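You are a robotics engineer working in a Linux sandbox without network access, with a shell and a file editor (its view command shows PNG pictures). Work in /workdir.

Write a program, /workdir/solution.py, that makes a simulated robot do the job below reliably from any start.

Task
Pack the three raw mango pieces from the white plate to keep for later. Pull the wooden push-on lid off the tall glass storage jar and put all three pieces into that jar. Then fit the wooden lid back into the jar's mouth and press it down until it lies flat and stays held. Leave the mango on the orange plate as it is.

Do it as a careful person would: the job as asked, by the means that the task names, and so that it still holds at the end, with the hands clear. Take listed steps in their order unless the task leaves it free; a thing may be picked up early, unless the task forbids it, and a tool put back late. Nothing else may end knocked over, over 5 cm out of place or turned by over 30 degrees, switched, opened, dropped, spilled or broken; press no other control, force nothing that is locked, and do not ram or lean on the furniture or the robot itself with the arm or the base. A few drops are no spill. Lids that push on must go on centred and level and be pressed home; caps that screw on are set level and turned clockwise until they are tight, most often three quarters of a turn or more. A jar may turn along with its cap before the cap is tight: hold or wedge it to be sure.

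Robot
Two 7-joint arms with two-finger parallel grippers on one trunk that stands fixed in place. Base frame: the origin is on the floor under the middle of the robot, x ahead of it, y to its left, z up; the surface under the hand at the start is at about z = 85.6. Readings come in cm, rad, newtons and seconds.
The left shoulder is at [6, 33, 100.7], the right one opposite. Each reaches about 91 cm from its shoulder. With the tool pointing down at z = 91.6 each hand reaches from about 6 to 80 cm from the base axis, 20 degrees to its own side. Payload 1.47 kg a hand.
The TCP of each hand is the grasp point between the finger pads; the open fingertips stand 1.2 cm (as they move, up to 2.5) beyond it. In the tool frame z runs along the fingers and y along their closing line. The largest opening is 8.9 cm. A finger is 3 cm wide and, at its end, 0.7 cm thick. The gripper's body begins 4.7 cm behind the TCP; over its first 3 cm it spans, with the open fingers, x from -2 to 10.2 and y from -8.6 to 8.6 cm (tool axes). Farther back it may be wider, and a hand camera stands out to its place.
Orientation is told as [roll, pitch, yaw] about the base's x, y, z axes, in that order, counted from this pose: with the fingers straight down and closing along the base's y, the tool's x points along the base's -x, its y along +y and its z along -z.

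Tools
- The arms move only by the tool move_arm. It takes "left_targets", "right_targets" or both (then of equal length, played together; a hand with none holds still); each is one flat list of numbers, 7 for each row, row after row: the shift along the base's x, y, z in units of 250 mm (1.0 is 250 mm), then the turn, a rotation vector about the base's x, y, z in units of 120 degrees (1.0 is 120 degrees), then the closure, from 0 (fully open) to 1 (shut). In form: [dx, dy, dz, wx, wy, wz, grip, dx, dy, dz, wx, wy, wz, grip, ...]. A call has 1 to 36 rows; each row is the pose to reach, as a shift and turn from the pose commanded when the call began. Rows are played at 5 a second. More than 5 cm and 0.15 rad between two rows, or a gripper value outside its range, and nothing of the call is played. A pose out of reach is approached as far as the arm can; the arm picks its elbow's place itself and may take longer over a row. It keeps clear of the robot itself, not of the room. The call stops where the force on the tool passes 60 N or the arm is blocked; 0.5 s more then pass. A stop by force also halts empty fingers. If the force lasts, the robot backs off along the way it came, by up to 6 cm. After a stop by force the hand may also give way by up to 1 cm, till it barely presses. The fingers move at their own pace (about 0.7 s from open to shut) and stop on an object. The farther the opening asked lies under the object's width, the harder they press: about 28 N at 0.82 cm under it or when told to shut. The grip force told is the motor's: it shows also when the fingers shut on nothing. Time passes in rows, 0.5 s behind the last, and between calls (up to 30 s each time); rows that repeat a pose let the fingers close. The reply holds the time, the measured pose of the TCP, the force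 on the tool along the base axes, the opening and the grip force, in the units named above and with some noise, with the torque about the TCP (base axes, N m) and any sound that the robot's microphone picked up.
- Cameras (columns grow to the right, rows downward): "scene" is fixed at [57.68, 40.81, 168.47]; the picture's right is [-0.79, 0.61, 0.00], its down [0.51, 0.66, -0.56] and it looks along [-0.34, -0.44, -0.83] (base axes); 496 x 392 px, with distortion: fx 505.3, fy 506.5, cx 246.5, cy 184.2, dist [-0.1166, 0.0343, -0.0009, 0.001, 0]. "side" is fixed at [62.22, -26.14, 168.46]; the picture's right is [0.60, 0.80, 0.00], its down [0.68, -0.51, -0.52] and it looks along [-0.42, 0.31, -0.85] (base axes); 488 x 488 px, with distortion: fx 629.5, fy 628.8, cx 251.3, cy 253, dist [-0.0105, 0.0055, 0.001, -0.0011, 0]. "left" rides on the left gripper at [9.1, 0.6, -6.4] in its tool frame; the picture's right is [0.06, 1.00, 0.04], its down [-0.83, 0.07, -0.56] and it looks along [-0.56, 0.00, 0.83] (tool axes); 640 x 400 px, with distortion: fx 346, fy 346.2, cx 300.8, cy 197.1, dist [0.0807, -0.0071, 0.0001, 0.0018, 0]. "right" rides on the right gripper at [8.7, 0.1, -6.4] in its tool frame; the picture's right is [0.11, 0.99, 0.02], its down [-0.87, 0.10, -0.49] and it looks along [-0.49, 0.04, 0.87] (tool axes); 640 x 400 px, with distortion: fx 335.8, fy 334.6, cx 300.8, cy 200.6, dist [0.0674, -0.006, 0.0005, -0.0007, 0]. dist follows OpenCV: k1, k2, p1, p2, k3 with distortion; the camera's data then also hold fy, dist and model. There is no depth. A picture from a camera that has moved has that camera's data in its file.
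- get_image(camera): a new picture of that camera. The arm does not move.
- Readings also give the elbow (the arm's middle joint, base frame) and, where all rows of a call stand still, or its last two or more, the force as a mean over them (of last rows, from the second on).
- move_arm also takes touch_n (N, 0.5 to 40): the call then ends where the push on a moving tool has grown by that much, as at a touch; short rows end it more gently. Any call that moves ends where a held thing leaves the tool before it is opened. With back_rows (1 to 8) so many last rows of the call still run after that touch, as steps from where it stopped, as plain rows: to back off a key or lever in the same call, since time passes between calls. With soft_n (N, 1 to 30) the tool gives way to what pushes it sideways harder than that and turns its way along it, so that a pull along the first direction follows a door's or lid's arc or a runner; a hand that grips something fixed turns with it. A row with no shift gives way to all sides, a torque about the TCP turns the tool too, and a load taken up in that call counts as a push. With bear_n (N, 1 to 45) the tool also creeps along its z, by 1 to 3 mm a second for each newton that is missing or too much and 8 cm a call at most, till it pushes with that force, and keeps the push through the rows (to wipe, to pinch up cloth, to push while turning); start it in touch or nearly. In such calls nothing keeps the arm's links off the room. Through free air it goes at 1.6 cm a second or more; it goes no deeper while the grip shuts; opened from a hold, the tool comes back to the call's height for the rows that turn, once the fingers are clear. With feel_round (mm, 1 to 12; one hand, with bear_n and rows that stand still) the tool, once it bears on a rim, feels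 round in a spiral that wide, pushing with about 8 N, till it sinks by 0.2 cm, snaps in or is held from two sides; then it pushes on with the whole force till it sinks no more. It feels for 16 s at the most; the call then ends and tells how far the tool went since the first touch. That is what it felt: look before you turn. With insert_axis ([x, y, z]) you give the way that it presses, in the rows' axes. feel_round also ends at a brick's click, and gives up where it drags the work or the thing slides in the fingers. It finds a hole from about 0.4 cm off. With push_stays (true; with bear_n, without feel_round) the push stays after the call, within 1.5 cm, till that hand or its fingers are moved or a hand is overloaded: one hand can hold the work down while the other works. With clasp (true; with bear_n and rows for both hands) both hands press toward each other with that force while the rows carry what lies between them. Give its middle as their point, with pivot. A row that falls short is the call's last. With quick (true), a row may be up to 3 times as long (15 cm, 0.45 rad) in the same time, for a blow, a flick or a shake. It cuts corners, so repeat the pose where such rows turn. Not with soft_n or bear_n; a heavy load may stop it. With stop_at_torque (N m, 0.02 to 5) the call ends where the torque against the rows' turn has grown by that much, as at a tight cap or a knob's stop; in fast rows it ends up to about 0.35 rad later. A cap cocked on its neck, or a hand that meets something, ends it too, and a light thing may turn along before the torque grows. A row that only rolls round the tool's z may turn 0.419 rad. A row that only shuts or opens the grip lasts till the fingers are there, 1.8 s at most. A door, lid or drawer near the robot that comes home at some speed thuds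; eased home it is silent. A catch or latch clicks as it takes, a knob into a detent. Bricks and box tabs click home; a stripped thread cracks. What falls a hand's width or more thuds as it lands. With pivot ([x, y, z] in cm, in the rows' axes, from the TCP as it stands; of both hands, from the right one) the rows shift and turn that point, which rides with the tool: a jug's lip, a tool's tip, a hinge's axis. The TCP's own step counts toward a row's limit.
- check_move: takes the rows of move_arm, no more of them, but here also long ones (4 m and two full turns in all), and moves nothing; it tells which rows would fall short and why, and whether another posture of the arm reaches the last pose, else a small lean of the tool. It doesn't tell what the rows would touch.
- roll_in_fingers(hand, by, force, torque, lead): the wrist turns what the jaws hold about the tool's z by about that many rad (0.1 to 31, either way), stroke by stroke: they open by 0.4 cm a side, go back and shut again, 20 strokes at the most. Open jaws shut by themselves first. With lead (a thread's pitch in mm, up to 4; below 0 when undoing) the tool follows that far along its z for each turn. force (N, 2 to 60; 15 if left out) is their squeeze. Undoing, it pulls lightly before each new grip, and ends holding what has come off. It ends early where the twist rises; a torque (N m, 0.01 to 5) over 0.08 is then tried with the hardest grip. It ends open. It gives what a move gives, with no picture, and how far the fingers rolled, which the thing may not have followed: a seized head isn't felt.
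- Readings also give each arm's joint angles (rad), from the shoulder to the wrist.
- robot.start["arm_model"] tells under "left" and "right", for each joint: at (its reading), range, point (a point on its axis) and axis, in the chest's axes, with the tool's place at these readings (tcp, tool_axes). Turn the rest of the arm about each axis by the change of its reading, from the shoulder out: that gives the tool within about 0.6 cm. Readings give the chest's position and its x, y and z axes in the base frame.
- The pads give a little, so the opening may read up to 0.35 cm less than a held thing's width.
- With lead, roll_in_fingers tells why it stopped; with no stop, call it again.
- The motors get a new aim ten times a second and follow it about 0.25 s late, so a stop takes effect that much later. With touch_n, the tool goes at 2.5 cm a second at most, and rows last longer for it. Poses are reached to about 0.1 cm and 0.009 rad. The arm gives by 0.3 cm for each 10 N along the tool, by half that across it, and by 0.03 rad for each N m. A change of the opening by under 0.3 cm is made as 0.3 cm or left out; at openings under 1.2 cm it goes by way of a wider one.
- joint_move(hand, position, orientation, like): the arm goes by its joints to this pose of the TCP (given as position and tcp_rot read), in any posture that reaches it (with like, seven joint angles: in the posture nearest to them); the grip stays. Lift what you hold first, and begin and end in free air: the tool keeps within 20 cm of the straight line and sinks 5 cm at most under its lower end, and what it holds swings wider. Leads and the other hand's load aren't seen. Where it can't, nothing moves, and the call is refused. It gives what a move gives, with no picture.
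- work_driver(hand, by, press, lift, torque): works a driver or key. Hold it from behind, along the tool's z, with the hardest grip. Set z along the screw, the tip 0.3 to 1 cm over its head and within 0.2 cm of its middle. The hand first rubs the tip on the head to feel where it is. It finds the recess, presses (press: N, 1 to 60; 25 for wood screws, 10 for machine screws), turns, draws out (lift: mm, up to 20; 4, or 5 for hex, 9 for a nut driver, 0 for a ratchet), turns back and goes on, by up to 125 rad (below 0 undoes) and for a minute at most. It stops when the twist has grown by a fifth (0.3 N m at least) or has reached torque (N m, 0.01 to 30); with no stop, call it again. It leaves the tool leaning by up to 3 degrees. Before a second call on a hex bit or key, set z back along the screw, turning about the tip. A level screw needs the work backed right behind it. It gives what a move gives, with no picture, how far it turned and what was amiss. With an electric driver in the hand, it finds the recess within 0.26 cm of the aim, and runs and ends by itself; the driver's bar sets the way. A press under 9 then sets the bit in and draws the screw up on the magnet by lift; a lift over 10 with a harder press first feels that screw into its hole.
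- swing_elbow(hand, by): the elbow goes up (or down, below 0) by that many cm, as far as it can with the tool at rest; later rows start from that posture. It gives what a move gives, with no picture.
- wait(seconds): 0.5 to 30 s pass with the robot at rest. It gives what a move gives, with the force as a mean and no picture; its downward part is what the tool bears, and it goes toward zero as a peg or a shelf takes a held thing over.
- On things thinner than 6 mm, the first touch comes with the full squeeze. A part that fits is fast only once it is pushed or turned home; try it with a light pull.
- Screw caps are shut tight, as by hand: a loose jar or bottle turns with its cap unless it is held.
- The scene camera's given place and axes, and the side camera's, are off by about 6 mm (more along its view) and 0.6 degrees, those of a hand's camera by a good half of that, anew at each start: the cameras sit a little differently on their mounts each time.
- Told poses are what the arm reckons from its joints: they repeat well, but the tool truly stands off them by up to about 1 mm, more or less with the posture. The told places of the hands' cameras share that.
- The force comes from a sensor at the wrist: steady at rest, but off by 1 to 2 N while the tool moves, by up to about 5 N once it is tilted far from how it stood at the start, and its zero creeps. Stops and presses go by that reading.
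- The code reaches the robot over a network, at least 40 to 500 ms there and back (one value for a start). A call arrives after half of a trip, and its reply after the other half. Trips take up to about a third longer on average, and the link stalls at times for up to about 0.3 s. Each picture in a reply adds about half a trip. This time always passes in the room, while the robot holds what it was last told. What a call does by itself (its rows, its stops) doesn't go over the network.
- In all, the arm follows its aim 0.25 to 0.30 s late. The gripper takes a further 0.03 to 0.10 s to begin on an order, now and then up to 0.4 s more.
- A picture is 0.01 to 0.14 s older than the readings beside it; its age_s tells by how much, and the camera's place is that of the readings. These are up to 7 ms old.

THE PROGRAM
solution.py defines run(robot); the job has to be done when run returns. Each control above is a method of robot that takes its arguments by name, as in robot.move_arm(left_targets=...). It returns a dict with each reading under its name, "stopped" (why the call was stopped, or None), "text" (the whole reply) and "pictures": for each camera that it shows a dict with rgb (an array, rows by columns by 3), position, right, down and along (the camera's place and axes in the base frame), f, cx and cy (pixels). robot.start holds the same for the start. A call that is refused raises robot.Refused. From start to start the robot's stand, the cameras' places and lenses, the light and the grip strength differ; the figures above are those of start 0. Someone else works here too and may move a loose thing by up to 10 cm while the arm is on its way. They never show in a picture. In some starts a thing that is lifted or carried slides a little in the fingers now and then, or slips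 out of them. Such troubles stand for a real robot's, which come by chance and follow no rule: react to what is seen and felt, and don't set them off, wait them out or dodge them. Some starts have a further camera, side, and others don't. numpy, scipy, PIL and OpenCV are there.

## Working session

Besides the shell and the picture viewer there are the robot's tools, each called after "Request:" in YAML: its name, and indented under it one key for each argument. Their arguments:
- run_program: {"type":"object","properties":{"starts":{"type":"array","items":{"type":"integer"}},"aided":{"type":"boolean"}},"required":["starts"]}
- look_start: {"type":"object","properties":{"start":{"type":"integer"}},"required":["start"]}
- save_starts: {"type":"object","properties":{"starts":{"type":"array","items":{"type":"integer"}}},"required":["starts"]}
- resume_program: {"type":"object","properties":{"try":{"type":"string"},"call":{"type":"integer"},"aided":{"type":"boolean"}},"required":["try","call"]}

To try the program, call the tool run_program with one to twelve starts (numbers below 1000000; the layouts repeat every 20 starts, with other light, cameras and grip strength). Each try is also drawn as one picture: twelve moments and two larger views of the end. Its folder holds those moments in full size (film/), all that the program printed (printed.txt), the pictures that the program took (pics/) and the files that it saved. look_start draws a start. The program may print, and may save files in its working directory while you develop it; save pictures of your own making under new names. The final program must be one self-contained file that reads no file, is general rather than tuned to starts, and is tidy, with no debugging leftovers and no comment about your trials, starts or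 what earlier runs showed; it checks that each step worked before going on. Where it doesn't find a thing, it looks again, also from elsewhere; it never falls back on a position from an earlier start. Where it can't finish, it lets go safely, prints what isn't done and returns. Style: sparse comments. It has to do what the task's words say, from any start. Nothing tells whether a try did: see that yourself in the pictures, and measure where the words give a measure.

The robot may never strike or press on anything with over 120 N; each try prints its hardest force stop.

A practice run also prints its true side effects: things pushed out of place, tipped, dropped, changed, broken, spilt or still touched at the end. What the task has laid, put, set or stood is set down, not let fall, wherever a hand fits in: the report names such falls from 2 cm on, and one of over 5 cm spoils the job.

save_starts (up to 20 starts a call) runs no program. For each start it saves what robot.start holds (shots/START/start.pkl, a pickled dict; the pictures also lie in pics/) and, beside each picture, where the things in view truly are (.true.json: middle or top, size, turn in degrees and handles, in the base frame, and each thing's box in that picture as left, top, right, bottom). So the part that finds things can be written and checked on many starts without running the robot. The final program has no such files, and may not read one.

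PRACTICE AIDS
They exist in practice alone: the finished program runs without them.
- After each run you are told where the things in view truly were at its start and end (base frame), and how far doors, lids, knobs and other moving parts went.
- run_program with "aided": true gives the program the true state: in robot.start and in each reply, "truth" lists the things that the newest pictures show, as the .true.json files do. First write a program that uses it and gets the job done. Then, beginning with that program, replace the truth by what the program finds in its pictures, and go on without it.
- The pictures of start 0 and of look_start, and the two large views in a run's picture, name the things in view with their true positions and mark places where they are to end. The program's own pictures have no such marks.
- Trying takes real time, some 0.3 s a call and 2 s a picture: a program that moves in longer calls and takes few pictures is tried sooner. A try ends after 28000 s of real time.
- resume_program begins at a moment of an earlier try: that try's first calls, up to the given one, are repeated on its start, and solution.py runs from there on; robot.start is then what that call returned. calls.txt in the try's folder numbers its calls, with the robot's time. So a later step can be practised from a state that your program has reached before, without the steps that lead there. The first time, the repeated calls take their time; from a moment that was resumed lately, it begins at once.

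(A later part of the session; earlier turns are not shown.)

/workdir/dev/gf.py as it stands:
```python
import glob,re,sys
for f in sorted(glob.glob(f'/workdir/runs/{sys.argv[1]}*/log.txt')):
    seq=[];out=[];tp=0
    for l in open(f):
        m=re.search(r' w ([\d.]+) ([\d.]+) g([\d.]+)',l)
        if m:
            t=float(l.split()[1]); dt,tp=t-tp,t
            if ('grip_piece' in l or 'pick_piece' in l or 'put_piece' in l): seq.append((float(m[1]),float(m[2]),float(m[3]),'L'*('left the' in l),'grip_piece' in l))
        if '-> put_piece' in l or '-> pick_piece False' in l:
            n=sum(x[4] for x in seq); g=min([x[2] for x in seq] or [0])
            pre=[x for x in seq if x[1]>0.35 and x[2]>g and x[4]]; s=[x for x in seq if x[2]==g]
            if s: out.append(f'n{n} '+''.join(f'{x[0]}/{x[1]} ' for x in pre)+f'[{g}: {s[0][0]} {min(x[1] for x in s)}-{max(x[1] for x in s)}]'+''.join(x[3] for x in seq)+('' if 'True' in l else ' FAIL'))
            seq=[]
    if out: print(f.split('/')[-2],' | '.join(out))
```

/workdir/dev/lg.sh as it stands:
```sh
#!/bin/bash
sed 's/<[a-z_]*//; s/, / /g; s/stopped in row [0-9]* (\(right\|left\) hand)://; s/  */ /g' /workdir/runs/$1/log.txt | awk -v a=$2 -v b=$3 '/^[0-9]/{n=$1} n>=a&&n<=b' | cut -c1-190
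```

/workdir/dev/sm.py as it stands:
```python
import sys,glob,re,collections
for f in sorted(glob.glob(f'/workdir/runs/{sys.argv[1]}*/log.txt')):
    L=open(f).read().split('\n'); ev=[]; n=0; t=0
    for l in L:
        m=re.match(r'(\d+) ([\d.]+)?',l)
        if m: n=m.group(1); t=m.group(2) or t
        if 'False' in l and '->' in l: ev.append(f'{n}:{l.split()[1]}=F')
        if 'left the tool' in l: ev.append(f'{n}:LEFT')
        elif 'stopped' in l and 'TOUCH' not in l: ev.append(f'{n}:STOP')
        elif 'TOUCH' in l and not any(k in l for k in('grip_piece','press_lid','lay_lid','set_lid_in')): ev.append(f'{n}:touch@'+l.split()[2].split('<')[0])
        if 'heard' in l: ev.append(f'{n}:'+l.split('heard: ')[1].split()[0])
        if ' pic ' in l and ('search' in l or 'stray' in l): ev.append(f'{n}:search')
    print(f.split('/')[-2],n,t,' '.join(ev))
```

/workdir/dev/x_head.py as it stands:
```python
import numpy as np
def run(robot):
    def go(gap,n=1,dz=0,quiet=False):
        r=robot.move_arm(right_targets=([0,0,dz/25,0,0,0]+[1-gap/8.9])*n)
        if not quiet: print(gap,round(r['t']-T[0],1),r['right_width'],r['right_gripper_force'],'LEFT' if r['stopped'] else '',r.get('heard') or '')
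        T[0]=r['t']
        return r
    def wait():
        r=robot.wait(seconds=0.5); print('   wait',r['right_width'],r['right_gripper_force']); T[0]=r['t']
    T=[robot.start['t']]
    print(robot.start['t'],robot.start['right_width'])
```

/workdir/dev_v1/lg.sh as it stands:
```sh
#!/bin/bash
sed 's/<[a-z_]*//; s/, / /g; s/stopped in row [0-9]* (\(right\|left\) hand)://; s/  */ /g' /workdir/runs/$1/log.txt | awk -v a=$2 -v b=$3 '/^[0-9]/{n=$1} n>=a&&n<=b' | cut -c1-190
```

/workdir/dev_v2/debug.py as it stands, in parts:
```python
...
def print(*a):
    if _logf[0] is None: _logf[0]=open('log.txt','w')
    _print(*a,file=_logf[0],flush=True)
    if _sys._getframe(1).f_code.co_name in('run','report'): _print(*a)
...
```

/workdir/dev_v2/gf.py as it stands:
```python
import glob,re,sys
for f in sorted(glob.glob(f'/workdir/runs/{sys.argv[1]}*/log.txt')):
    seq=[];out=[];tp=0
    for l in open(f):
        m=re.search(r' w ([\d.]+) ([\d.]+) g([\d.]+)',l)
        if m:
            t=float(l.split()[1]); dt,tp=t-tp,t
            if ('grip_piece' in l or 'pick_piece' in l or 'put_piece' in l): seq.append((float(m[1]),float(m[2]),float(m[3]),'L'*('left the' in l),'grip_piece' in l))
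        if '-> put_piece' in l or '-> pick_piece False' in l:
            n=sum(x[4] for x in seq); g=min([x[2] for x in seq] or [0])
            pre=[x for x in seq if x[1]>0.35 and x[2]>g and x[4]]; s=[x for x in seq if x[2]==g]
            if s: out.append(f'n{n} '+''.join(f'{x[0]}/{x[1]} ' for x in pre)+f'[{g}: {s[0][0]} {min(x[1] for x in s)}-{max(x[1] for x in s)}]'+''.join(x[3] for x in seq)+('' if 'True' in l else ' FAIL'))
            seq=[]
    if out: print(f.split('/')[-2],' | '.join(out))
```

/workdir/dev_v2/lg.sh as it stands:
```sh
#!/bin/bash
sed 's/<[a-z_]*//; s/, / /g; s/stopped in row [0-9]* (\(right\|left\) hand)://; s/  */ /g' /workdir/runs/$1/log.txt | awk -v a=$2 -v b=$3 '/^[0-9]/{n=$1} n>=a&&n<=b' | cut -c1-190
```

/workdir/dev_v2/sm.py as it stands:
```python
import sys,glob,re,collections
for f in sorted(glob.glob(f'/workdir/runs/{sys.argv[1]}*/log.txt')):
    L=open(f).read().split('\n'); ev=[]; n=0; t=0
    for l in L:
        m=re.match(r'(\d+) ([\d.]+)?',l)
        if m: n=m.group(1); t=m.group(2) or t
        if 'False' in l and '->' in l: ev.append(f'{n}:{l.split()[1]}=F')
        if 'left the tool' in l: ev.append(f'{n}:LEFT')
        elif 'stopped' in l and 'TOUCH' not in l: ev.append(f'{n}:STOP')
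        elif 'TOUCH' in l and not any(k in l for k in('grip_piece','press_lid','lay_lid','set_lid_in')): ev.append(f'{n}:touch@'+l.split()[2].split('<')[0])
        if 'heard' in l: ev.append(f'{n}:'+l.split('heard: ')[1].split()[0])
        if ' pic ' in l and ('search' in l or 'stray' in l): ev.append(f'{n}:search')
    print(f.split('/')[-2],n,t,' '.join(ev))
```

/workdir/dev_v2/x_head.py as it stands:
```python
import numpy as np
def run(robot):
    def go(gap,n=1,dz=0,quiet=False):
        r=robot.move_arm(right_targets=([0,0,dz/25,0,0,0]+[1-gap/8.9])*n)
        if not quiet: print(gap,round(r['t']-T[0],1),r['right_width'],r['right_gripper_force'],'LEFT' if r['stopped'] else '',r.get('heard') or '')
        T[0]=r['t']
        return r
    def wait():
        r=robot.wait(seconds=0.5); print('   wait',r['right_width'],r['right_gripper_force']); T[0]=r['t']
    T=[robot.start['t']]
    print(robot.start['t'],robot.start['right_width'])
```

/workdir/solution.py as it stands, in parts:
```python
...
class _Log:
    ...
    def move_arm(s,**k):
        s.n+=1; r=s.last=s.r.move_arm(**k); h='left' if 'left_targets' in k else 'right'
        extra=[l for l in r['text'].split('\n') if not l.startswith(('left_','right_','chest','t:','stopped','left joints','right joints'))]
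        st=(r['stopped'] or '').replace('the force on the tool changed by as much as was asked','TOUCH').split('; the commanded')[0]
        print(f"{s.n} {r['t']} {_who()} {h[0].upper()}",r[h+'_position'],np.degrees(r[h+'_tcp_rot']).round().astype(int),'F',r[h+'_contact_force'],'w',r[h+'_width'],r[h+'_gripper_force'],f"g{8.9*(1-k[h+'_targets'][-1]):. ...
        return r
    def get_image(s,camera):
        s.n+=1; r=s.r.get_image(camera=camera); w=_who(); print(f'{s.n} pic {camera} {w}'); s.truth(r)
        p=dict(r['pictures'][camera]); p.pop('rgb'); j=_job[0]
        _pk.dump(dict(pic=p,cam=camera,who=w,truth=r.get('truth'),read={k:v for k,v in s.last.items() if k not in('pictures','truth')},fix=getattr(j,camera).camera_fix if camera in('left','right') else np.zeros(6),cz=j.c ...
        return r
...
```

Request:
run_program:
  starts: [50,51,52,53,57,58]
  aided: true

```text
start 50: the program ran to its end; ended at 276 s after 164 calls; force stops 0; side effects: none; picture: runs/033_start50/film.png
truly, at the start (base frame, cm): glass storage jar middle [38.5, 2.6, 92.4], turned -89.0 degrees; raw mango piece middle [36.5, -15.1, 88.1], turned -106.0 degrees; raw mango piece middle [37.5, -22.7, 87.9], turned -106.0 degrees; raw mango piece middle [31.0, -19.8, 87.9], turned -106.0 degrees; lid middle [38.5, 2.6, 98.5], turned -89.0 degrees; pickle jar lid middle [57.1, -24.2, 96.3], turned -36.0 degrees; side plate middle [35.4, -18.9, 87.7], turned -106.0 degrees; pickle jar middle [57.1, -24.2, 91.6], turned -36.0 degrees; raw mango piece middle [53.7, 14.5, 88.6], turned 89.0 degrees; raw mango piece middle [52.8, 13.5, 87.8], turned -76.0 degrees; raw mango piece middle [54.8, 12.4, 88.6], turned 105.0 degrees; raw mango piece middle [52.8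, 15.5, 87.8], turned 108.0 degrees; raw mango piece middle [54.1, 10.9, 87.8], turned -126.0 degrees; raw mango piece middle [55.4, 10.4, 88.4], turned -157.0 degrees; raw mango piece middle [53.9, 13.9, 87.6], turned -72.0 degrees
truly, at the end (base frame, cm): glass storage jar middle [38.6, 2.5, 92.4], turned -89.0 degrees; raw mango piece middle [40.5, 2.5, 87.7], turned -77.0 degrees; raw mango piece middle [38.8, 2.0, 87.8], turned -98.0 degrees; raw mango piece middle [37.1, 1.3, 87.8], turned -154.0 degrees; lid middle [38.6, 2.5, 98.5], turned -90.0 degrees; side plate middle [35.4, -18.9, 87.7], turned -106.0 degrees; raw mango piece middle [53.7, 14.5, 88.6], turned 89.0 degrees; raw mango piece middle [52.8, 13.5, 87.8], turned -76.0 degrees; raw mango piece middle [52.8, 15.5, 87.8], turned 108.0 degrees; raw mango piece middle [54.8, 12.4, 88.6], turned 105.0 degrees; raw mango piece middle [53.2, 17.6, 87.7], turned 59.0 degrees; raw mango piece middle [54.1, 10.9, 87.8], turned -126.0 degrees; raw mango piece middle [53.9, 13.9, 87.6], turned -72.0 degrees; raw mango piece middle [54.1, 15.3, 87.7], turned 174.0 degrees; raw mango piece middle [55.0, 16.0, 88.4], turned -21.0 degrees; raw mango piece middle [55.4, 10.4, 88.4], turned -157.0 degrees
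{'jar1': array([ 3.2, -5.8,  0. ]), 'plate': array([2.6, 4.2, 0. ]), 'piece': array([ 4.2, -6.4,  0. ]), 'lid': array([-7.8, -3.9,  0. ])}
The mango is packed and the lid is home.

start 51: the program ran to its end; ended at 308 s after 169 calls; force stops 0; side effects: none; picture: runs/033_start51/film.png
truly, at the start (base frame, cm): glass storage jar middle [35.0, 11.7, 91.2], turned -69.0 degrees; raw mango piece middle [33.7, -8.8, 86.8], turned -76.0 degrees; raw mango piece middle [38.3, -14.9, 86.7], turned -76.0 degrees; raw mango piece middle [31.3, -15.6, 86.7], turned -76.0 degrees; pickle jar lid middle [55.3, -17.8, 95.1], turned -73.0 degrees; lid middle [35.0, 11.7, 97.2], turned -69.0 degrees; side plate middle [34.7, -12.7, 86.5], turned -76.0 degrees; pickle jar middle [55.3, -17.8, 90.4], turned -73.0 degrees; mixing spoon middle [52.4, 1.2, 86.4], turned -29.0 degrees; teaspoon middle [57.7, -8.1, 86.2], turned -6.0 degrees; salt dish middle [57.9, 8.8, 86.4], turned -89.0 degrees
truly, at the end (base frame, cm): glass storage jar middle [34.9, 11.7, 91.2], turned -69.0 degrees; raw mango piece middle [37.5, 10.9, 86.7], turned -84.0 degrees; raw mango piece middle [31.7, 12.2, 86.4], turned -92.0 degrees; raw mango piece middle [32.6, 13.9, 86.8], turned -138.0 degrees; lid middle [34.9, 11.7, 97.2], turned -70.0 degrees; side plate middle [34.7, -12.7, 86.5], turned -76.0 degrees; raw mango piece middle [50.3, 22.6, 87.3], turned 92.0 degrees; raw mango piece middle [49.3, 23.5, 86.6], turned 112.0 degrees; raw mango piece middle [49.5, 21.5, 86.6], turned -73.0 degrees; raw mango piece middle [49.7, 25.6, 86.5], turned 62.0 degrees; raw mango piece middle [51.5, 20.5, 87.3], turned 108.0 degrees; raw mango piece middle [50.5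, 21.9, 86.4], turned -69.0 degrees; raw mango piece middle [50.7, 23.4, 86.5], turned 177.0 degrees; raw mango piece middle [51.5, 24.1, 87.1], turned -18.0 degrees; raw mango piece middle [50.9, 19.0, 86.5], turned -123.0 degrees; raw mango piece middle [51.0, 25.3, 86.5], turned 124.0 degrees
{'jar1': array([-0.1, -5.7,  0. ]), 'plate': array([-8.4,  3. ,  0. ]), 'piece': array([ 5.7, -4.5,  0. ]), 'lid': array([ 3.9, -3.5,  0. ])}
The mango is packed and the lid is home.

start 52: the program ran to its end; ended at 292 s after 159 calls; force stops 0; side effects: none; picture: runs/033_start52/film.png
truly, at the start (base frame, cm): glass storage jar middle [40.1, 8.8, 90.7], turned -96.0 degrees; raw mango piece middle [38.1, -13.1, 86.3], turned -79.0 degrees; raw mango piece middle [42.4, -19.5, 86.2], turned -79.0 degrees; raw mango piece middle [35.3, -19.8, 86.2], turned -79.0 degrees; lid middle [40.1, 8.8, 96.7], turned -96.0 degrees; raw mango piece middle [55.8, 20.3, 86.8], turned 93.0 degrees; raw mango piece middle [55.0, 19.2, 86.0], turned -72.0 degrees; raw mango piece middle [57.0, 18.2, 86.8], turned 109.0 degrees; side plate middle [38.9, -17.1, 86.0], turned -79.0 degrees; raw mango piece middle [54.8, 21.2, 86.1], turned 112.0 degrees; raw mango piece middle [56.4, 16.7, 86.0], turned -123.0 degrees; raw mango piece middle [57.8, 16.3, 86.6], turned -153.0 degrees; raw mango piece middle [56.0, 19.7, 85.9], turned -69.0 degrees; pickle jar lid middle [62.3, -19.6, 94.5], turned -98.0 degrees; raw mango piece middle [56.1, 21.1, 86.0], turned 178.0 degrees; raw mango piece middle [56.9, 21.9, 86.6], turned -17.0 degrees
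truly, at the end (base frame, cm): glass storage jar middle [40.1, 8.9, 90.7], turned -96.0 degrees; raw mango piece middle [42.1, 9.1, 86.0], turned -84.0 degrees; raw mango piece middle [40.4, 8.3, 86.0], turned -100.0 degrees; raw mango piece middle [37.3, 7.1, 86.1], turned 114.0 degrees; lid middle [40.1, 8.9, 96.7], turned -88.0 degrees; side plate middle [38.9, -17.0, 86.0], turned -79.0 degrees; raw mango piece middle [55.8, 20.3, 86.8], turned 93.0 degrees; raw mango piece middle [54.8, 21.2, 86.1], turned 112.0 degrees; raw mango piece middle [55.0, 19.2, 86.0], turned -72.0 degrees; raw mango piece middle [55.1, 23.3, 86.0], turned 63.0 degrees; raw mango piece middle [57.0, 18.2, 86.8], turned 109.0 degrees; raw mango piece middle [56.0, 19.7, 85.9], turned -69.0 degrees; raw mango piece middle [56.1, 21.1, 86.0], turned 178.0 degrees; raw mango piece middle [56.4, 16.7, 86.0], turned -123.0 degrees; raw mango piece middle [56.9, 21.9, 86.6], turned -17.0 degrees; raw mango piece middle [56.5, 23.0, 86.0], turned 125.0 degrees
{'jar0': array([ 2.9, -3.4,  0. ]), 'plate': array([6. , 4.1, 0. ]), 'piece': array([-0.4, -5.7,  0. ]), 'lid': array([0.4, 5. , 0. ])}
The mango is packed and the lid is home.

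start 53: the program ran to its end; ended at 271 s after 163 calls; force stops 0; side effects: none; picture: runs/033_start53/film.png
truly, at the start (base frame, cm): glass storage jar middle [35.2, -3.4, 92.6], turned -81.0 degrees; raw mango piece middle [32.5, -21.9, 88.2], turned -111.0 degrees; raw mango piece middle [32.8, -29.6, 88.0], turned -111.0 degrees; raw mango piece middle [26.6, -26.2, 88.0], turned -111.0 degrees; lid middle [35.2, -3.4, 98.6], turned -81.0 degrees; raw mango piece middle [51.6, 7.2, 88.7], turned 85.0 degrees; raw mango piece middle [50.7, 6.2, 87.9], turned -80.0 degrees; raw mango piece middle [50.8, 8.2, 88.0], turned 104.0 degrees; raw mango piece middle [52.5, 5.0, 88.7], turned 101.0 degrees; raw mango piece middle [51.8, 3.5, 87.9], turned -131.0 degrees; raw mango piece middle [53.0, 2.9, 88.5], turned -161.0 degrees; raw mango piece middle [51.8, 6.5, 87.8], turned -76.0 degrees; raw mango piece middle [51.4, 10.2, 87.8], turned 55.0 degrees; raw mango piece middle [52.1, 7.9, 87.8], turned 170.0 degrees; raw mango piece middle [53.0, 8.6, 88.5], turned -25.0 degrees; raw mango piece middle [52.8, 5.3, 87.7], turned -133.0 degrees
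truly, at the end (base frame, cm): glass storage jar middle [35.2, -3.4, 92.6], turned -82.0 degrees; raw mango piece middle [35.2, -3.6, 88.1], turned -94.0 degrees; raw mango piece middle [35.5, -1.0, 87.7], turned 16.0 degrees; raw mango piece middle [33.1, -2.5, 87.7], turned -29.0 degrees; lid middle [35.2, -3.4, 98.7], turned -80.0 degrees; side plate middle [31.1, -25.7, 87.9], turned -110.0 degrees; raw mango piece middle [51.6, 7.2, 88.7], turned 85.0 degrees; raw mango piece middle [50.7, 6.2, 87.9], turned -80.0 degrees; raw mango piece middle [50.8, 8.2, 88.0], turned 104.0 degrees; raw mango piece middle [52.5, 5.0, 88.7], turned 101.0 degrees; raw mango piece middle [51.4, 10.2, 87.8], turned 55.0 degrees; raw mango piece middle [51.8, 6.5, 87.8], turned -76.0 degrees; raw mango piece middle [51.8, 3.5, 87.9], turned -131.0 degrees; raw mango piece middle [52.1, 7.9, 87.8], turned 170.0 degrees; raw mango piece middle [53.0, 8.6, 88.5], turned -25.0 degrees; raw mango piece middle [53.0, 2.9, 88.5], turned -161.0 degrees
{'jar1': array([-1. ,  8.9,  0. ]), 'plate': array([ 4.6, -3.1,  0. ]), 'piece': array([ 2.1, -2.9,  0. ]), 'lid': array([-5.7,  2.1,  0. ])}
The mango is packed and the lid is home.

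start 57: the program ran to its end; ended at 281 s after 169 calls; force stops 0; side effects: none; picture: runs/033_start57/film.png
truly, at the start (base frame, cm): glass storage jar middle [36.9, 5.5, 91.9], turned -78.0 degrees; raw mango piece middle [35.6, -12.2, 87.5], turned -70.0 degrees; raw mango piece middle [40.8, -17.9, 87.4], turned -70.0 degrees; raw mango piece middle [33.9, -19.3, 87.4], turned -70.0 degrees; lid middle [36.9, 5.5, 97.9], turned -78.0 degrees; side plate middle [37.0, -16.0, 87.2], turned -70.0 degrees; raw mango piece middle [51.2, 19.2, 88.0], turned 94.0 degrees; pickle jar lid middle [57.1, -19.6, 95.7], turned -48.0 degrees; raw mango piece middle [52.5, 17.2, 88.0], turned 111.0 degrees; raw mango piece middle [50.4, 18.1, 87.2], turned -71.0 degrees; raw mango piece middle [50.2, 20.1, 87.3], turned 114.0 degrees; raw mango piece middle [52.3, 20.9, 87.8], turned -16.0 degrees; raw mango piece middle [53.3, 15.3, 87.8], turned -151.0 degrees; raw mango piece middle [52.0, 15.7, 87.2], turned -121.0 degrees; raw mango piece middle [50.4, 22.2, 87.1], turned 64.0 degrees; raw mango piece middle [51.5, 18.6, 87.1], turned -67.0 degrees
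truly, at the end (base frame, cm): glass storage jar middle [36.9, 5.5, 91.9], turned -79.0 degrees; raw mango piece middle [37.1, 5.1, 87.4], turned -91.0 degrees; raw mango piece middle [35.1, 6.0, 87.2], turned -72.0 degrees; raw mango piece middle [35.1, 7.9, 87.3], turned 45.0 degrees; lid middle [36.9, 5.5, 97.9], turned -78.0 degrees; side plate middle [37.0, -16.0, 87.2], turned -70.0 degrees; raw mango piece middle [51.2, 19.2, 88.0], turned 94.0 degrees; raw mango piece middle [50.4, 18.1, 87.2], turned -71.0 degrees; raw mango piece middle [50.2, 20.1, 87.3], turned 114.0 degrees; raw mango piece middle [52.5, 17.2, 88.0], turned 111.0 degrees; raw mango piece middle [52.0, 15.7, 87.2], turned -121.0 degrees; raw mango piece middle [51.5, 18.6, 87.1], turned -67.0 degrees; raw mango piece middle [50.4, 22.2, 87.1], turned 64.0 degrees; raw mango piece middle [51.5, 20.0, 87.1], turned 179.0 degrees; raw mango piece middle [53.3, 15.3, 87.8], turned -151.0 degrees; raw mango piece middle [52.3, 20.9, 87.8], turned -16.0 degrees
{'jar1': array([-0.5, -5.1,  0. ]), 'plate': array([-4.2, -5. ,  0. ]), 'piece': array([2.9, 1.2, 0. ]), 'lid': array([-9. ,  3.3,  0. ])}
The mango is packed and the lid is home.

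start 58: the program ran to its end; ended at 321 s after 162 calls; force stops 0; side effects: none; picture: runs/033_start58/film.png
truly, at the start (base frame, cm): glass storage jar middle [39.5, 4.8, 91.4], turned -89.0 degrees; raw mango piece middle [39.4, -15.4, 87.0], turned -96.0 degrees; raw mango piece middle [41.5, -22.8, 86.9], turned -96.0 degrees; raw mango piece middle [34.7, -20.9, 86.9], turned -96.0 degrees; lid middle [39.5, 4.8, 97.4], turned -89.0 degrees; side plate middle [38.9, -19.4, 86.7], turned -96.0 degrees; pickle jar lid middle [61.0, -22.4, 95.2], turned -117.0 degrees
truly, at the end (base frame, cm): glass storage jar middle [39.6, 4.8, 91.4], turned -88.0 degrees; raw mango piece middle [40.9, 2.4, 86.9], turned -165.0 degrees; raw mango piece middle [38.7, 6.6, 87.2], turned -85.0 degrees; raw mango piece middle [38.5, 7.9, 86.9], turned -115.0 degrees; lid middle [39.6, 4.8, 97.5], turned -90.0 degrees; side plate middle [38.9, -19.4, 86.7], turned -96.0 degrees; raw mango piece middle [55.6, 17.6, 87.5], turned 92.0 degrees; raw mango piece middle [54.8, 16.5, 86.7], turned -73.0 degrees; raw mango piece middle [54.7, 18.5, 86.8], turned 111.0 degrees; raw mango piece middle [56.8, 15.5, 87.5], turned 108.0 degrees; raw mango piece middle [55.0, 20.6, 86.7], turned 62.0 degrees; raw mango piece middle [55.9, 16.9, 86.6], turned -69.0 degrees; raw mango piece middle [56.2, 14.0, 86.7], turned -124.0 degrees; raw mango piece middle [56.0, 18.4, 86.7], turned 177.0 degrees; raw mango piece middle [56.8, 19.1, 87.3], turned -18.0 degrees; raw mango piece middle [57.6, 13.5, 87.3], turned -154.0 degrees
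{'jar1': array([6.9, 2.1, 0. ]), 'plate': array([-0.6,  8. ,  0. ]), 'piece': array([-3.3, -2.8,  0. ]), 'lid': array([4.8, 2.2, 0. ])}
The mango is packed and the lid is home.
```

```bash
cd /workdir/dev; python3 sm.py 033; python3 gf.py 033; ./lg.sh 033_start53 148 163 | cut -c1-150;  ./lg.sh 033_start58 148 162 | cut -c1-150; for s in 53 58; do grep -E "track_lid|TRUE lid" ../runs/033_start$s/log.txt | sed -n '1,12p' | cut -c1-90; done
```

```text
033_start50 164 275.6 8:touch@beside_jar 8:try_holding_jar=F 33:pop 81:pick_piece=F 156:snap 157:LEFT
033_start51 169 307.9 11:try_holding_jar=F 37:pop 85:pick_piece=F 161:snap
033_start52 159 291.5 6:try_holding_jar=F 34:pop 79:pick_piece=F 151:snap 152:LEFT
033_start53 163 270.6 10:try_holding_jar=F 37:pop 81:pick_piece=F 157:snap
033_start57 169 280.7 11:try_holding_jar=F 37:pop 87:pick_piece=F 162:snap
033_start58 162 321.1 11:try_holding_jar=F 36:pop 83:pick_piece=F 156:snap
033_start50 n16 1.06/1.2 [0.97: 0.99 2.1-2.8] | n0 [4.56: 4.55 0.0-0.1] FAIL | n10 [1.18: 1.19 1.1-1.8] | n11 [1.11: 1.16 0.8-1.9]
033_start51 n16 1.05/0.5 1.05/0.4 [0.96: 1.05 3.2-3.8] | n0 [4.56: 4.56 0.1-0.1] FAIL | n10 [1.2: 1.2 0.3-1.6] | n12 1.2/1.1 [1.13: 1.2 2.0-2.6]
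033_start52 n15 1.04/0.7 [0.97: 1.04 3.3-3.8] | n0 [4.6: 4.66 0.0-0.0] FAIL | n8 [1.18: 1.26 1.8-2.8] | n10 1.18/0.7 [1.11: 1.18 2.2-2.6]
033_start53 n14 [1.01: 1.04 0.9-1.6] | n0 [4.21: 4.25 0.0-0.1] FAIL | n9 1.24/0.5 [1.17: 1.24 1.8-2.4] | n12 1.21/1.0 [1.12: 1.21 1.6-2.7]
033_start57 n16 1.06/0.5 [0.97: 0.99 3.0-3.8] | n0 [2.09: 2.08 0.0-0.1] FAIL | n10 [1.22: 1.25 1.2-1.6] | n11 1.19/0.4 [1.11: 1.19 1.3-2.1]
033_start58 n15 [0.97: 1.0 2.6-2.9] | n0 [3.47: 3.48 0.0-0.1] FAIL | n9 [1.18: 1.26 1.8-2.1] | n9 1.18/0.8 [1.11: 1.18 1.9-2.3]
148 pic right lid_in_hand
 TRUE lid [35.1 -3.4 102.2] top 103.5 yaw -81.0 tilt 0
 -> lid_in_hand [-0.05 0.02 0.58]
149 247.2 set_lid_in_mouth R [35.04 -3.3 100.57] [ 0 0 93] F [-0.3 -0.1 0.4] w 8.44 25.7 g0.00 e 129.72 
150 249.7 set_lid_in_mouth R [35.13 -3.27 99.66] [ 0 0 93] F [-0.9 -0.2 1.0] w 8.44 25.7 g0.00 e 129.7 TOUCH
151 251.1 set_lid_in_mouth R [35.04 -3.32 99.67] [ 0 0 93] F [0.0 -0.2 0.5] w 8.87 0.0 g8.90 e 129.72 
152 253.9 over_lid R [35.04 -3.26 104.35] [ 0 0 93] F [-0.1 -0.2 0.4] w 8.87 0.1 g8.90 e 129.69 
153 pic right hover_over_lid
 TRUE lid [35.2 -3.4 98.7] top 100.0 yaw -81.0 tilt 0
 -> track_lid ([ 35.13 -3.27 100. ] 4.24 [0. 0. 0.] 0.95)
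 -> hover_over_lid True
 -> set_lid_in_mouth True
154 255.3 press_lid R [35.04 -3.26 104.33] [ 0 0 93] F [0.2 0.3 0.1] w 3.01 0.2 g3.00 e 129.69 
155 257.8 press_lid R [35.11 -3.25 102.47] [ 0 0 93] F [-0.3 0.0 0.7] w 3.01 0.0 g3.00 e 129.71 TOUCH
156 260.8 press_lid R [35.24 -3.18 102.44] [ 0 0 93] F [-1.1 -1.5 21.1] w 2.68 1.7 g3.00 e 129.71 
157 263.0 press_lid R [35.08 -3.18 104.67] [ 0 0 93] F [-0.4 -0.2 0.5] w 3.01 0.0 g3.00 e 129.7 heard: snap
158 263.8 over_lid R [35.1 -3.22 104.35] [ 0 0 93] F [0.4 0.0 -0.1] w 8.84 0.1 g8.90 e 129.7 
159 pic right hover_over_lid
 -> track_lid ([ 35.09 -3.25 100. ] 4.24 [0. 0. 0.] 0.93)
 -> hover_over_lid True
 -> press_lid True
160 265.8 withdraw_right R [25.38 -16.01 107.37] [ 0 0 93] F [0.4 0.4 0.3] w 8.84 0.1 g8.90 e 123.31 
161 267.0 release_jar L [35.19 -2.98 94.45] [ 99 90 -168] F [-2.8 1.0 0.0] w 8.87 0.0 g8.90 e 129.68 j [1.166 0.068 -0.74 2.677 2.028 1.422 -2.749] 
162 269.0 release_jar L [34.67 6.77 94.4] [ 101 90 -166] F [-2.7 1.2 0.5] w 8.87 0.0 g8.90 e 130.1 j [0.962 -0.045 -0.892 2.779 1.67 1.492 -2.754] 
163 270.6 withdraw_left L [34.68 6.74 109.01] [ 47 90 139] F [-2.8 1.0 0.3] w 8.87 0.1 g8.90 e 126.4 j [0.831 -0.665 -0.618 2.759 1.501 1.059 -2.239] 
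The mango is packed and the lid is home.
148 294.5 set_lid_in_mouth R [39.54 4.95 99.63] [ 0 0 101] F [-0.6 -0.2 0.4] w 8.32 27.3 g0.00 e 129.2 
149 297.4 set_lid_in_mouth R [39.56 4.98 98.56] [ 0 0 101] F [-0.7 -0.1 0.8] w 8.32 28.2 g0.00 e 129.19 TOUCH
150 298.9 set_lid_in_mouth R [39.55 4.97 98.55] [ 0 0 101] F [-0.8 -0.3 0.4] w 8.88 0.0 g8.90 e 129.2 
151 301.8 over_lid R [39.54 4.82 103.15] [ 0 0 101] F [-0.3 -0.4 0.3] w 8.88 0.0 g8.90 e 129.41 
152 pic right hover_over_lid
 TRUE lid [39.6 4.9 97.5] top 98.8 yaw -90.0 tilt 0
 -> track_lid ([39.58 4.9 98.82] 4.24 [0. 0. 0.] 0.86)
 -> hover_over_lid True
 -> set_lid_in_mouth True
153 303.9 press_lid R [39.55 4.81 103.17] [ 0 0 101] F [-0.4 -0.3 0.4] w 3.03 0.0 g3.00 e 129.41 
154 306.6 press_lid R [39.59 4.85 101.27] [ 0 0 101] F [-0.5 -0.4 0.9] w 3.03 0.0 g3.00 e 129.31 TOUCH
155 309.9 press_lid R [39.66 4.99 101.28] [ -1 0 101] F [-3.1 -3.0 21.9] w 2.63 1.7 g3.00 e 129.3 
156 311.6 press_lid R [39.55 4.77 103.34] [ 0 0 101] F [-0.5 -0.3 0.1] w 2.96 0.1 g3.00 e 129.41 heard: snap
157 313.2 over_lid R [39.58 4.85 103.22] [ 0 0 101] F [-0.7 -0.2 0.2] w 8.88 0.0 g8.90 e 129.3 
158 pic right hover_over_lid
 -> track_lid ([39.61 4.9 98.82] 4.24 [0. 0. 0.] 0.85)
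 -> hover_over_lid True
 -> press_lid True
159 315.7 withdraw_right R [31.85 -9.11 106.26] [ 0 0 101] F [-0.3 -0.1 0.3] w 8.88 0.2 g8.90 e 128.91 
160 317.1 release_jar L [39.54 5.24 93.28] [ 7 90 108] F [-1.6 -0.2 -3.8] w 8.88 0.0 g8.90 e 129.59 j [0.387 0.065 -0.236 2.712 1.899 1.463 -2.791] 
161 319.5 release_jar L [37.68 14.7 93.25] [-14 90 87] F [-1.2 -0.2 -4.1] w 8.88 0.1 g8.90 e 129.89 j [0.194 0.023 -0.412 2.768 1.548 1.588 -2.789] 
162 321.1 withdraw_left L [37.65 14.7 107.8] [ 5 90 105] F [-1.4 0.2 -4.0] w 8.88 0.1 g8.90 e 128.5 j [0.159 -0.529 -0.332 2.772 1.48 1.417 -2.264] 
The mango is packed and the lid is home.
      TRUE lid [35.2, -3.4, 98.6] top 99.8 yaw -81.0 tilt 0
    -> track_lid ([ 35.21  -3.26 100.05] 4.24 [0. 0. 0.] 1.00)
    -> track_lid ([35.21 -3.2  99.95] 4.25 [0. 0. 0.] 0.99)
    -> track_lid ([ 35.2   -3.26 100.06] 4.24 [0. 0. 0.] 1.00)
    -> track_lid ([35.2  -3.18 99.92] 4.26 [0. 0. 0.] 0.92)
    -> track_lid ([ 35.18  -3.33 100.17] 4.24 [0. 0. 0.] 1.00)
    -> track_lid ([35.14 -3.26 99.86] 4.24 [0. 0. 0.] 0.95)
      TRUE lid [32.9, -44.5, 88.1] top 89.4 yaw -81.0 tilt 0
    -> track_lid ([ 32.92 -44.53  89.52] 4.24 [0. 0. 0.] 0.95)
    -> track_lid ([ 32.94 -44.49  89.49] 4.24 [0. 0. 0.] 0.96)
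      TRUE lid [35.1, -3.4, 102.2] top 103.5 yaw -81.0 tilt 0
      TRUE lid [35.2, -3.4, 98.7] top 100.0 yaw -81.0 tilt 0
      TRUE lid [39.5, 4.8, 97.4] top 98.7 yaw -89.0 tilt 0
    -> track_lid ([39.56  4.88 98.84] 4.24 [0. 0. 0.] 1.00)
    -> track_lid ([39.57  4.91 98.75] 4.23 [0. 0. 0.] 1.00)
    -> track_lid ([39.57  4.88 98.82] 4.24 [0. 0. 0.] 1.00)
    -> track_lid ([39.55  4.93 98.74] 4.25 [0. 0. 0.] 0.99)
    -> track_lid ([39.58  4.85 99.11] 4.24 [0. 0. 0.] 0.98)
    -> track_lid ([39.58  4.84 98.69] 4.24 [0. 0. 0.] 0.89)
      TRUE lid [44.6, -37.5, 87.0] top 88.2 yaw -90.0 tilt 0
    -> track_lid ([ 44.58 -37.46  88.32] 4.24 [0. 0. 0.] 0.95)
    -> track_lid ([ 44.56 -37.48  88.35] 4.24 [0. 0. 0.] 0.90)
      TRUE lid [39.5, 4.8, 101.1] top 102.4 yaw -90.0 tilt 0
      TRUE lid [39.6, 4.9, 97.5] top 98.8 yaw -90.0 tilt 0
```

```bash
cd /workdir/dev; cat > lh.py <<'EOF'
import glob,re,sys
for f in sorted(sum((glob.glob(f'/workdir/runs/{a}*/log.txt') for a in sys.argv[1:]),[])):
    z0=None;z=None;o=[];popped=False
    for l in open(f):
        m=re.search(r'track_lid \(\[\s*\S+\s+\S+\s+([\d.]+)',l)
        if m:
            z=float(m[1])
            if popped and abs(z-z0)<2: o.append(f'{z-z0:+.2f}')
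        if 'heard: pop' in l and not popped: popped=True; z0=z
        m=re.search(r'(press_lid|set_lid_in_mouth)\S* R \[.*?, ([\d.]+)\] .* F \[.*, ([\d.-]+)\] w',l)
        if m and float(m[3])>8: o.append(f'{m[3]}N')
        if 'snap' in l: o.append('snap@'+l.split()[2].split('<')[0])
    print(f.split('/')[-2],*o)
EOF
python3 lh.py 012 015 021 031 032 033
```

```text
012_start21 +0.13 snap@press_lid +0.01
012_start22 +0.14 snap@press_lid +0.01
012_start26 +0.09 snap@press_lid -0.01
012_start27 snap@set_lid_in_mouth +0.01 +0.00
012_start28 snap@set_lid_in_mouth +0.01 +0.02
012_start29 +0.08 snap@press_lid -0.02
012_start30 +0.09 snap@press_lid -0.02
012_start31 +0.21 snap@press_lid +0.04
012_start32 +0.11 snap@press_lid -0.01
012_start33 +0.11 snap@press_lid +0.00
012_start34 +0.12 +0.12 snap@press_lid +0.00
012_start36 +0.10 snap@press_lid +0.02
015_start37 +0.12 snap@press_lid 22.5N +0.00
015_start39 +0.12 snap@press_lid 24.6N +0.14
015_start43
015_start44 +0.14 21.2N snap@press_lid +0.00
015_start45 +0.11 19.4N snap@press_lid +0.00
021_start28 snap@set_lid_in_mouth -0.01 20.1N -0.02
021_start44 +0.14 23.3N snap@press_lid +0.01
021_start46 +0.11 22.4N 34.0N snap@press_lid +0.01
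021_start47 snap@set_lid_in_mouth +0.01 21.4N +0.00
031_start16 +0.08 21.5N snap@press_lid -0.04
031_start28 snap@set_lid_in_mouth +0.00 20.0N +0.00
031_start44 +0.15 21.4N snap@press_lid +0.00
031_start47 +0.11 22.8N snap@press_lid +0.01
032_start100 +0.11 22.3N snap@press_lid +0.00
032_start101 +0.52 22.3N 34.2N snap@press_lid +0.01
032_start102 +0.11 20.5N snap@press_lid +0.00
032_start103 +0.09 22.3N snap@press_lid -0.01
032_start104 +0.14 20.8N snap@press_lid +0.01
032_start105 +0.09 20.4N snap@press_lid +0.00
032_start106 +0.14 22.4N snap@press_lid +0.02
032_start107 +0.12 17.7N snap@press_lid +0.00
032_start108 +0.10 24.7N snap@press_lid +0.01
032_start109 +0.05 22.2N snap@press_lid -0.02
033_start50 +0.11 21.9N snap@press_lid -0.02
033_start51 +0.11 snap@press_lid 22.7N -0.01
033_start52 +0.13 23.1N snap@press_lid -0.03
033_start53 +0.14 21.1N snap@press_lid +0.14
033_start57 +0.12 23.1N snap@press_lid +0.02
033_start58 +0.13 21.9N snap@press_lid +0.13
```

```bash
cd /workdir/dev; ./lg.sh 032_start100 134 138 | cut -c1-150; ./lg.sh 033_start51 159 163 | cut -c1-150; ./lg.sh 021_start46 100 140 | grep press_lid | cut -c1-150; cd /workdir; (cat dev/x_head.py; cat <<'EOF'
    c=1-3/8.9
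    def show(n,r): print(n,r['t'],r['right_position'],r['right_contact_force'],r['right_width'],r['stopped'],r.get('heard'))
    def lid(): print([t for t in robot.get_image(camera='right')['truth'] if t['name'] in('lid','glass storage jar')])
    lid()
    for f in (22,35,45):
        show('touch',robot.move_arm(right_targets=sum(([0,0,-0.3*(i+1)/25,0,0,0,c] for i in range(11)),[]),touch_n=3))
        show('bear',robot.move_arm(right_targets=[0,0,0,0,0,0,c]*12,bear_n=f))
        show('wait',robot.wait(seconds=0.5))
        show('up',robot.move_arm(right_targets=sum(([0,0,(i+1)/25,0,0,0,c] for i in range(3)),[])))
        lid()
EOF
) > solution.py
```

```text
134 pic right hover_over_lid
 -> track_lid ([38.88 11.15 98.85] 4.24 [0. 0. 0.] 0.90)
 -> hover_over_lid True
 -> set_lid_in_mouth True
135 230.2 press_lid R [38.85 11.14 103.18] [ 0 0 103] F [0.1 -0.1 -0.3] w 2.96 0.0 g3.00 e 126.9 
136 232.6 press_lid R [38.86 11.1 101.31] [ 0 0 103] F [0.1 -0.1 0.0] w 2.96 0.1 g3.00 e 126.91 TOUCH
137 235.7 press_lid R [38.88 11.2 101.17] [ 0 0 103] F [-1.3 -5.2 22.3] w 3.08 2.5 g3.00 e 127.02 heard: snap
138 237.1 press_lid R [38.76 11.05 103.33] [ 0 0 103] F [0.2 0.0 -0.3] w 2.96 0.0 g3.00 e 127.1 
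159 pic right hover_over_lid
 TRUE lid [34.9 11.7 97.4] top 98.6 yaw -70.0 tilt 0
 -> track_lid ([34.84 11.8 98.64] 4.24 [0. 0. 0.] 0.90)
 -> hover_over_lid True
 -> set_lid_in_mouth True
160 292.2 press_lid R [34.92 11.79 103.03] [ 0 0 97] F [-0.1 -0.1 0.0] w 3.0 0.1 g3.00 e 127.89 
161 294.8 press_lid R [34.9 11.78 101.04] [ 0 0 97] F [0.1 -0.2 0.4] w 3.0 0.0 g3.00 e 127.9 TOUCH heard: snap
162 298.0 press_lid R [34.92 11.92 100.95] [ 0 0 97] F [-2.2 -3.8 22.7] w 3.09 3.0 g3.00 e 127.89 
163 299.5 press_lid R [34.85 11.77 103.14] [ 0 0 97] F [0.2 -0.5 0.0] w 3.0 0.1 g3.00 e 128.0 
134 240.3 press_lid R [38.41 4.54 104.42] [ 0 0 99] F [-0.2 0.1 0.3] w 3.0 0.1 e 129.68 
135 242.8 press_lid R [38.44 4.57 102.51] [ 0 0 99] F [-0.4 0.2 0.5] w 3.0 0.1 e 129.62 TOUCH
136 246.5 press_lid R [38.47 4.74 102.41] [-1 0 99] F [-3.1 -2.4 22.4] w 3.15 7.1 e 129.59 
137 248.0 press_lid R [38.38 4.52 104.57] [ 0 0 99] F [-0.7 0.2 0.1] w 3.0 0.1 e 129.59 
138 250.6 press_lid R [38.46 4.64 102.5] [ 0 0 99] F [-0.4 0.5 1.2] w 3.0 0.0 e 129.6 TOUCH
139 253.7 press_lid R [38.44 4.8 102.36] [-1 0 99] F [-5.2 -4.7 34.0] w 2.88 4.6 e 129.6 heard: snap
140 255.1 press_lid R [38.47 4.62 103.73] [ 0 0 99] F [-0.4 0.2 0.5] w 2.97 0.1 e 129.6 the held thing left the tool
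```

Request:
resume_program:
  try: "033_start53"
  call: 159
  aided: true

```text
start 53: the program ran to its end; ended at 288 s after 16 calls; force stops 0; side effects: store jar is still touched; picture: runs/034_start53/film.png
truly, at the start (base frame, cm): glass storage jar middle [35.2, -3.4, 92.6], turned -81.0 degrees; raw mango piece middle [32.5, -21.9, 88.2], turned -111.0 degrees; raw mango piece middle [32.8, -29.6, 88.0], turned -111.0 degrees; raw mango piece middle [26.6, -26.2, 88.0], turned -111.0 degrees; lid middle [35.2, -3.4, 98.6], turned -81.0 degrees; raw mango piece middle [51.6, 7.2, 88.7], turned 85.0 degrees; raw mango piece middle [50.7, 6.2, 87.9], turned -80.0 degrees; raw mango piece middle [50.8, 8.2, 88.0], turned 104.0 degrees; raw mango piece middle [52.5, 5.0, 88.7], turned 101.0 degrees; raw mango piece middle [51.8, 3.5, 87.9], turned -131.0 degrees; raw mango piece middle [53.0, 2.9, 88.5], turned -161.0 degrees; raw mango piece middle [51.8, 6.5, 87.8], turned -76.0 degrees; raw mango piece middle [51.4, 10.2, 87.8], turned 55.0 degrees; raw mango piece middle [52.1, 7.9, 87.8], turned 170.0 degrees; raw mango piece middle [53.0, 8.6, 88.5], turned -25.0 degrees; raw mango piece middle [52.8, 5.3, 87.7], turned -133.0 degrees
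truly, at the end (base frame, cm): glass storage jar middle [35.2, -3.4, 92.6], turned -84.0 degrees; raw mango piece middle [35.1, -3.7, 88.1], turned -96.0 degrees; raw mango piece middle [35.5, -1.0, 87.7], turned 14.0 degrees; raw mango piece middle [33.1, -2.4, 87.7], turned -31.0 degrees; lid middle [35.1, -3.4, 98.7], turned -82.0 degrees; raw mango piece middle [51.8, 3.5, 87.9], turned -131.0 degrees; raw mango piece middle [50.7, 6.2, 87.9], turned -80.0 degrees; raw mango piece middle [53.0, 2.9, 88.5], turned -161.0 degrees; raw mango piece middle [52.5, 5.0, 88.7], turned 101.0 degrees; raw mango piece middle [53.5, 1.9, 87.7], turned -1.0 degrees; raw mango piece middle [51.6, 7.2, 88.7], turned 85.0 degrees; raw mango piece middle [51.8, 6.5, 87.8], turned -76.0 degrees; raw mango piece middle [54.0, 0.6, 88.0], turned -18.0 degrees; raw mango piece middle [50.8, 8.2, 88.0], turned 104.0 degrees; raw mango piece middle [52.8, 5.3, 87.7], turned -133.0 degrees; raw mango piece middle [53.5, 3.8, 87.8], turned 75.0 degrees
truly, parts that move: kitchen scale tare button slides from 0 (shut) to 2 (open) mm: -0 at the start, -0 to -0 on the way, -0 at the end
263.9 8.84
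[{'name': 'glass storage jar', 'centre': [35.2, -3.4, 92.6], 'size': [8.5, 8.5, 11.4], 'yaw': -82.0, 'tilt': 0, 'foot_top_z': [86.9, 98.3]}, {'name': 'lid', 'centre': [35.2, -3.4, 98.7], 'size': [8.5, 8.5, 2.5], 'yaw': -80.0, 'tilt': 0, 'foot_top_z': [97.4, 100.0]}]
touch 266.6 [35.05, -3.26, 102.47] [-0.5, -0.3, 0.9] 3.04 stopped in row 8 (right hand): the force on the tool changed by as much as was asked; the commanded pose now lies on the row's line, as far along as the tool got None
bear 269.6 [35.2, -3.12, 102.44] [-3.3, -0.9, 21.6] 2.72 None None
wait 270.7 [35.2, -3.12, 102.44] [-2.9, -0.9, 21.5] 2.72 None None
up 271.7 [35.11, -3.28, 103.79] [-0.3, 0.0, 0.2] 2.95 stopped in row 3 (right hand): the held thing left the tool; the commanded pose is now the measured one None
[{'name': 'glass storage jar', 'centre': [35.2, -3.4, 92.6], 'size': [8.5, 8.5, 11.4], 'yaw': -83.0, 'tilt': 0, 'foot_top_z': [86.9, 98.3]}, {'name': 'lid', 'centre': [35.2, -3.4, 98.7], 'size': [8.5, 8.5, 2.5], 'yaw': -81.0, 'tilt': 0, 'foot_top_z': [97.4, 100.0]}]
touch 273.8 [35.15, -3.26, 102.47] [-0.2, -0.4, 1.0] 2.95 stopped in row 6 (right hand): the force on the tool changed by as much as was asked; the commanded pose now lies on the row's line, as far along as the tool got None
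bear 276.8 [35.13, -3.19, 102.45] [-8.8, -5.5, 33.9] 2.81 None None
wait 277.9 [35.14, -3.18, 102.45] [-8.8, -5.4, 34.2] 2.81 None None
up 279.7 [35.09, -3.3, 103.6] [0.0, -0.1, -0.1] 2.95 None None
[{'name': 'glass storage jar', 'centre': [35.2, -3.4, 92.6], 'size': [8.5, 8.5, 11.4], 'yaw': -83.0, 'tilt': 0, 'foot_top_z': [86.9, 98.3]}, {'name': 'lid', 'centre': [35.1, -3.4, 98.7], 'size': [8.5, 8.5, 2.5], 'yaw': -81.0, 'tilt': 0, 'foot_top_z': [97.4, 100.0]}]
touch 281.6 [35.08, -3.29, 102.46] [0.0, -0.1, 0.9] 3.01 stopped in row 6 (right hand): the force on the tool changed by as much as was asked; the commanded pose now lies on the row's line, as far along as the tool got None
bear 284.7 [35.14, -3.18, 102.45] [-14.0, -9.7, 45.9] 2.81 None None
wait 285.9 [35.12, -3.17, 102.45] [-12.2, -8.4, 44.2] 2.75 None None
up 287.6 [35.14, -3.27, 103.07] [0.1, 0.0, -0.1] 2.95 None None
[{'name': 'glass storage jar', 'centre': [35.2, -3.4, 92.6], 'size': [8.5, 8.5, 11.4], 'yaw': -84.0, 'tilt': 0, 'foot_top_z': [86.9, 98.3]}, {'name': 'lid', 'centre': [35.1, -3.4, 98.7], 'size': [8.5, 8.5, 2.5], 'yaw': -82.0, 'tilt': 0, 'foot_top_z': [97.4, 100.0]}]
```

```bash
cd /workdir/dev; ./lg.sh 015_start39 1 300 | grep press_lid | cut -c1-150; cd /workdir; (cat dev/x_head.py; cat <<'EOF'
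    c=1-3/8.9
    def show(n,r): print(n,r['t'],r['right_position'],r['right_contact_force'],r['right_width'],r['stopped'],r.get('heard'))
    def lid(): print([(t['centre'],t['foot_top_z']) for t in robot.get_image(camera='right')['truth'] if t['name'] in('lid','glass storage jar')])
    lid()
    for f in (22,22,26,30,35,45):
        show('bear',robot.move_arm(right_targets=[0,0,0,0,0,0,c]*12,bear_n=f))
    show('up',robot.move_arm(right_targets=sum(([0,0,(i+1)/25,0,0,0,c] for i in range(4)),[])))
    lid()
EOF
) > solution.py
```

```text
158 259.6 press_lid R [40.37 7.5 104.21] [ 0 0 103] F [-0.3 -0.3 -0.3] w 3.0 0.0 e 128.3 
159 262.0 press_lid R [40.41 7.49 102.29] [ 0 0 103] F [-0.3 -0.1 0.4] w 3.0 0.0 e 128.3 TOUCH heard: snap
160 265.0 press_lid R [40.41 7.63 102.29] [ 0 0 103] F [-3.9 -5.3 24.6] w 3.08 2.8 e 128.3 
161 266.4 press_lid R [40.32 7.5 104.32] [ 0 0 103] F [0.0 -0.1 -0.2] w 3.04 0.0 e 128.4 
 -> press_lid True
```

Request:
resume_program:
  try: "033_start53"
  call: 155
  aided: true

```text
start 53: the program ran to its end; ended at 278 s after 9 calls; force stops 0; side effects: store jar is still touched; picture: runs/035_start53/film.png
truly, at the start (base frame, cm): glass storage jar middle [35.2, -3.4, 92.6], turned -81.0 degrees; raw mango piece middle [32.5, -21.9, 88.2], turned -111.0 degrees; raw mango piece middle [32.8, -29.6, 88.0], turned -111.0 degrees; raw mango piece middle [26.6, -26.2, 88.0], turned -111.0 degrees; lid middle [35.2, -3.4, 98.6], turned -81.0 degrees; raw mango piece middle [51.6, 7.2, 88.7], turned 85.0 degrees; raw mango piece middle [50.7, 6.2, 87.9], turned -80.0 degrees; raw mango piece middle [50.8, 8.2, 88.0], turned 104.0 degrees; raw mango piece middle [52.5, 5.0, 88.7], turned 101.0 degrees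; raw mango piece middle [51.8, 3.5, 87.9], turned -131.0 degrees; raw mango piece middle [53.0, 2.9, 88.5], turned -161.0 degrees; raw mango piece middle [51.8, 6.5, 87.8], turned -76.0 degrees; raw mango piece middle [51.4, 10.2, 87.8], turned 55.0 degrees; raw mango piece middle [52.1, 7.9, 87.8], turned 170.0 degrees; raw mango piece middle [53.0, 8.6, 88.5], turned -25.0 degrees; raw mango piece middle [52.8, 5.3, 87.7], turned -133.0 degrees
truly, at the end (base frame, cm): glass storage jar middle [35.2, -3.3, 92.6], turned -84.0 degrees; raw mango piece middle [35.1, -3.6, 88.1], turned -97.0 degrees; raw mango piece middle [35.6, -1.0, 87.7], turned 14.0 degrees; raw mango piece middle [33.2, -2.4, 87.7], turned -31.0 degrees; lid middle [35.2, -3.3, 98.6], turned -81.0 degrees; raw mango piece middle [51.8, 3.5, 87.9], turned -131.0 degrees; raw mango piece middle [50.7, 6.2, 87.9], turned -80.0 degrees; raw mango piece middle [53.0, 2.9, 88.5], turned -161.0 degrees; raw mango piece middle [52.5, 5.0, 88.7], turned 101.0 degrees; raw mango piece middle [53.5, 1.9, 87.7], turned -1.0 degrees; raw mango piece middle [51.6, 7.2, 88.7], turned 85.0 degrees; raw mango piece middle [51.8, 6.5, 87.8], turned -76.0 degrees; raw mango piece middle [54.0, 0.6, 88.0], turned -18.0 degrees; raw mango piece middle [50.8, 8.2, 88.0], turned 104.0 degrees; raw mango piece middle [52.8, 5.3, 87.7], turned -133.0 degrees; raw mango piece middle [53.5, 3.8, 87.8], turned 75.0 degrees
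truly, parts that move: kitchen scale tare button slides from 0 (shut) to 2 (open) mm: -0 at the start, -0 to -0 on the way, -0 at the end
257.8 3.01
[([35.2, -3.4, 92.6], [86.9, 98.3]), ([35.2, -3.3, 98.7], [97.4, 100.0])]
bear 261.0 [35.26, -3.17, 102.42] [-2.2, -3.1, 21.7] 2.72 None None
bear 264.0 [35.26, -3.17, 102.42] [-2.3, -1.3, 21.6] 2.72 None None
bear 267.2 [35.25, -3.15, 102.34] [-3.8, -3.5, 26.1] 2.81 None snap
bear 270.2 [35.26, -3.12, 102.33] [-3.9, -2.1, 30.8] 2.81 None None
bear 273.2 [35.27, -3.1, 102.33] [-5.4, -3.6, 36.2] 2.84 None None
bear 276.3 [35.33, -3.07, 102.32] [-8.1, -6.1, 45.6] 2.92 None None
up 277.7 [35.05, -3.3, 103.86] [0.2, -0.2, 0.7] 2.95 stopped in row 4 (right hand): the held thing left the tool; the commanded pose is now the measured one None
[([35.2, -3.4, 92.6], [86.9, 98.3]), ([35.2, -3.3, 98.6], [97.3, 99.9])]
```

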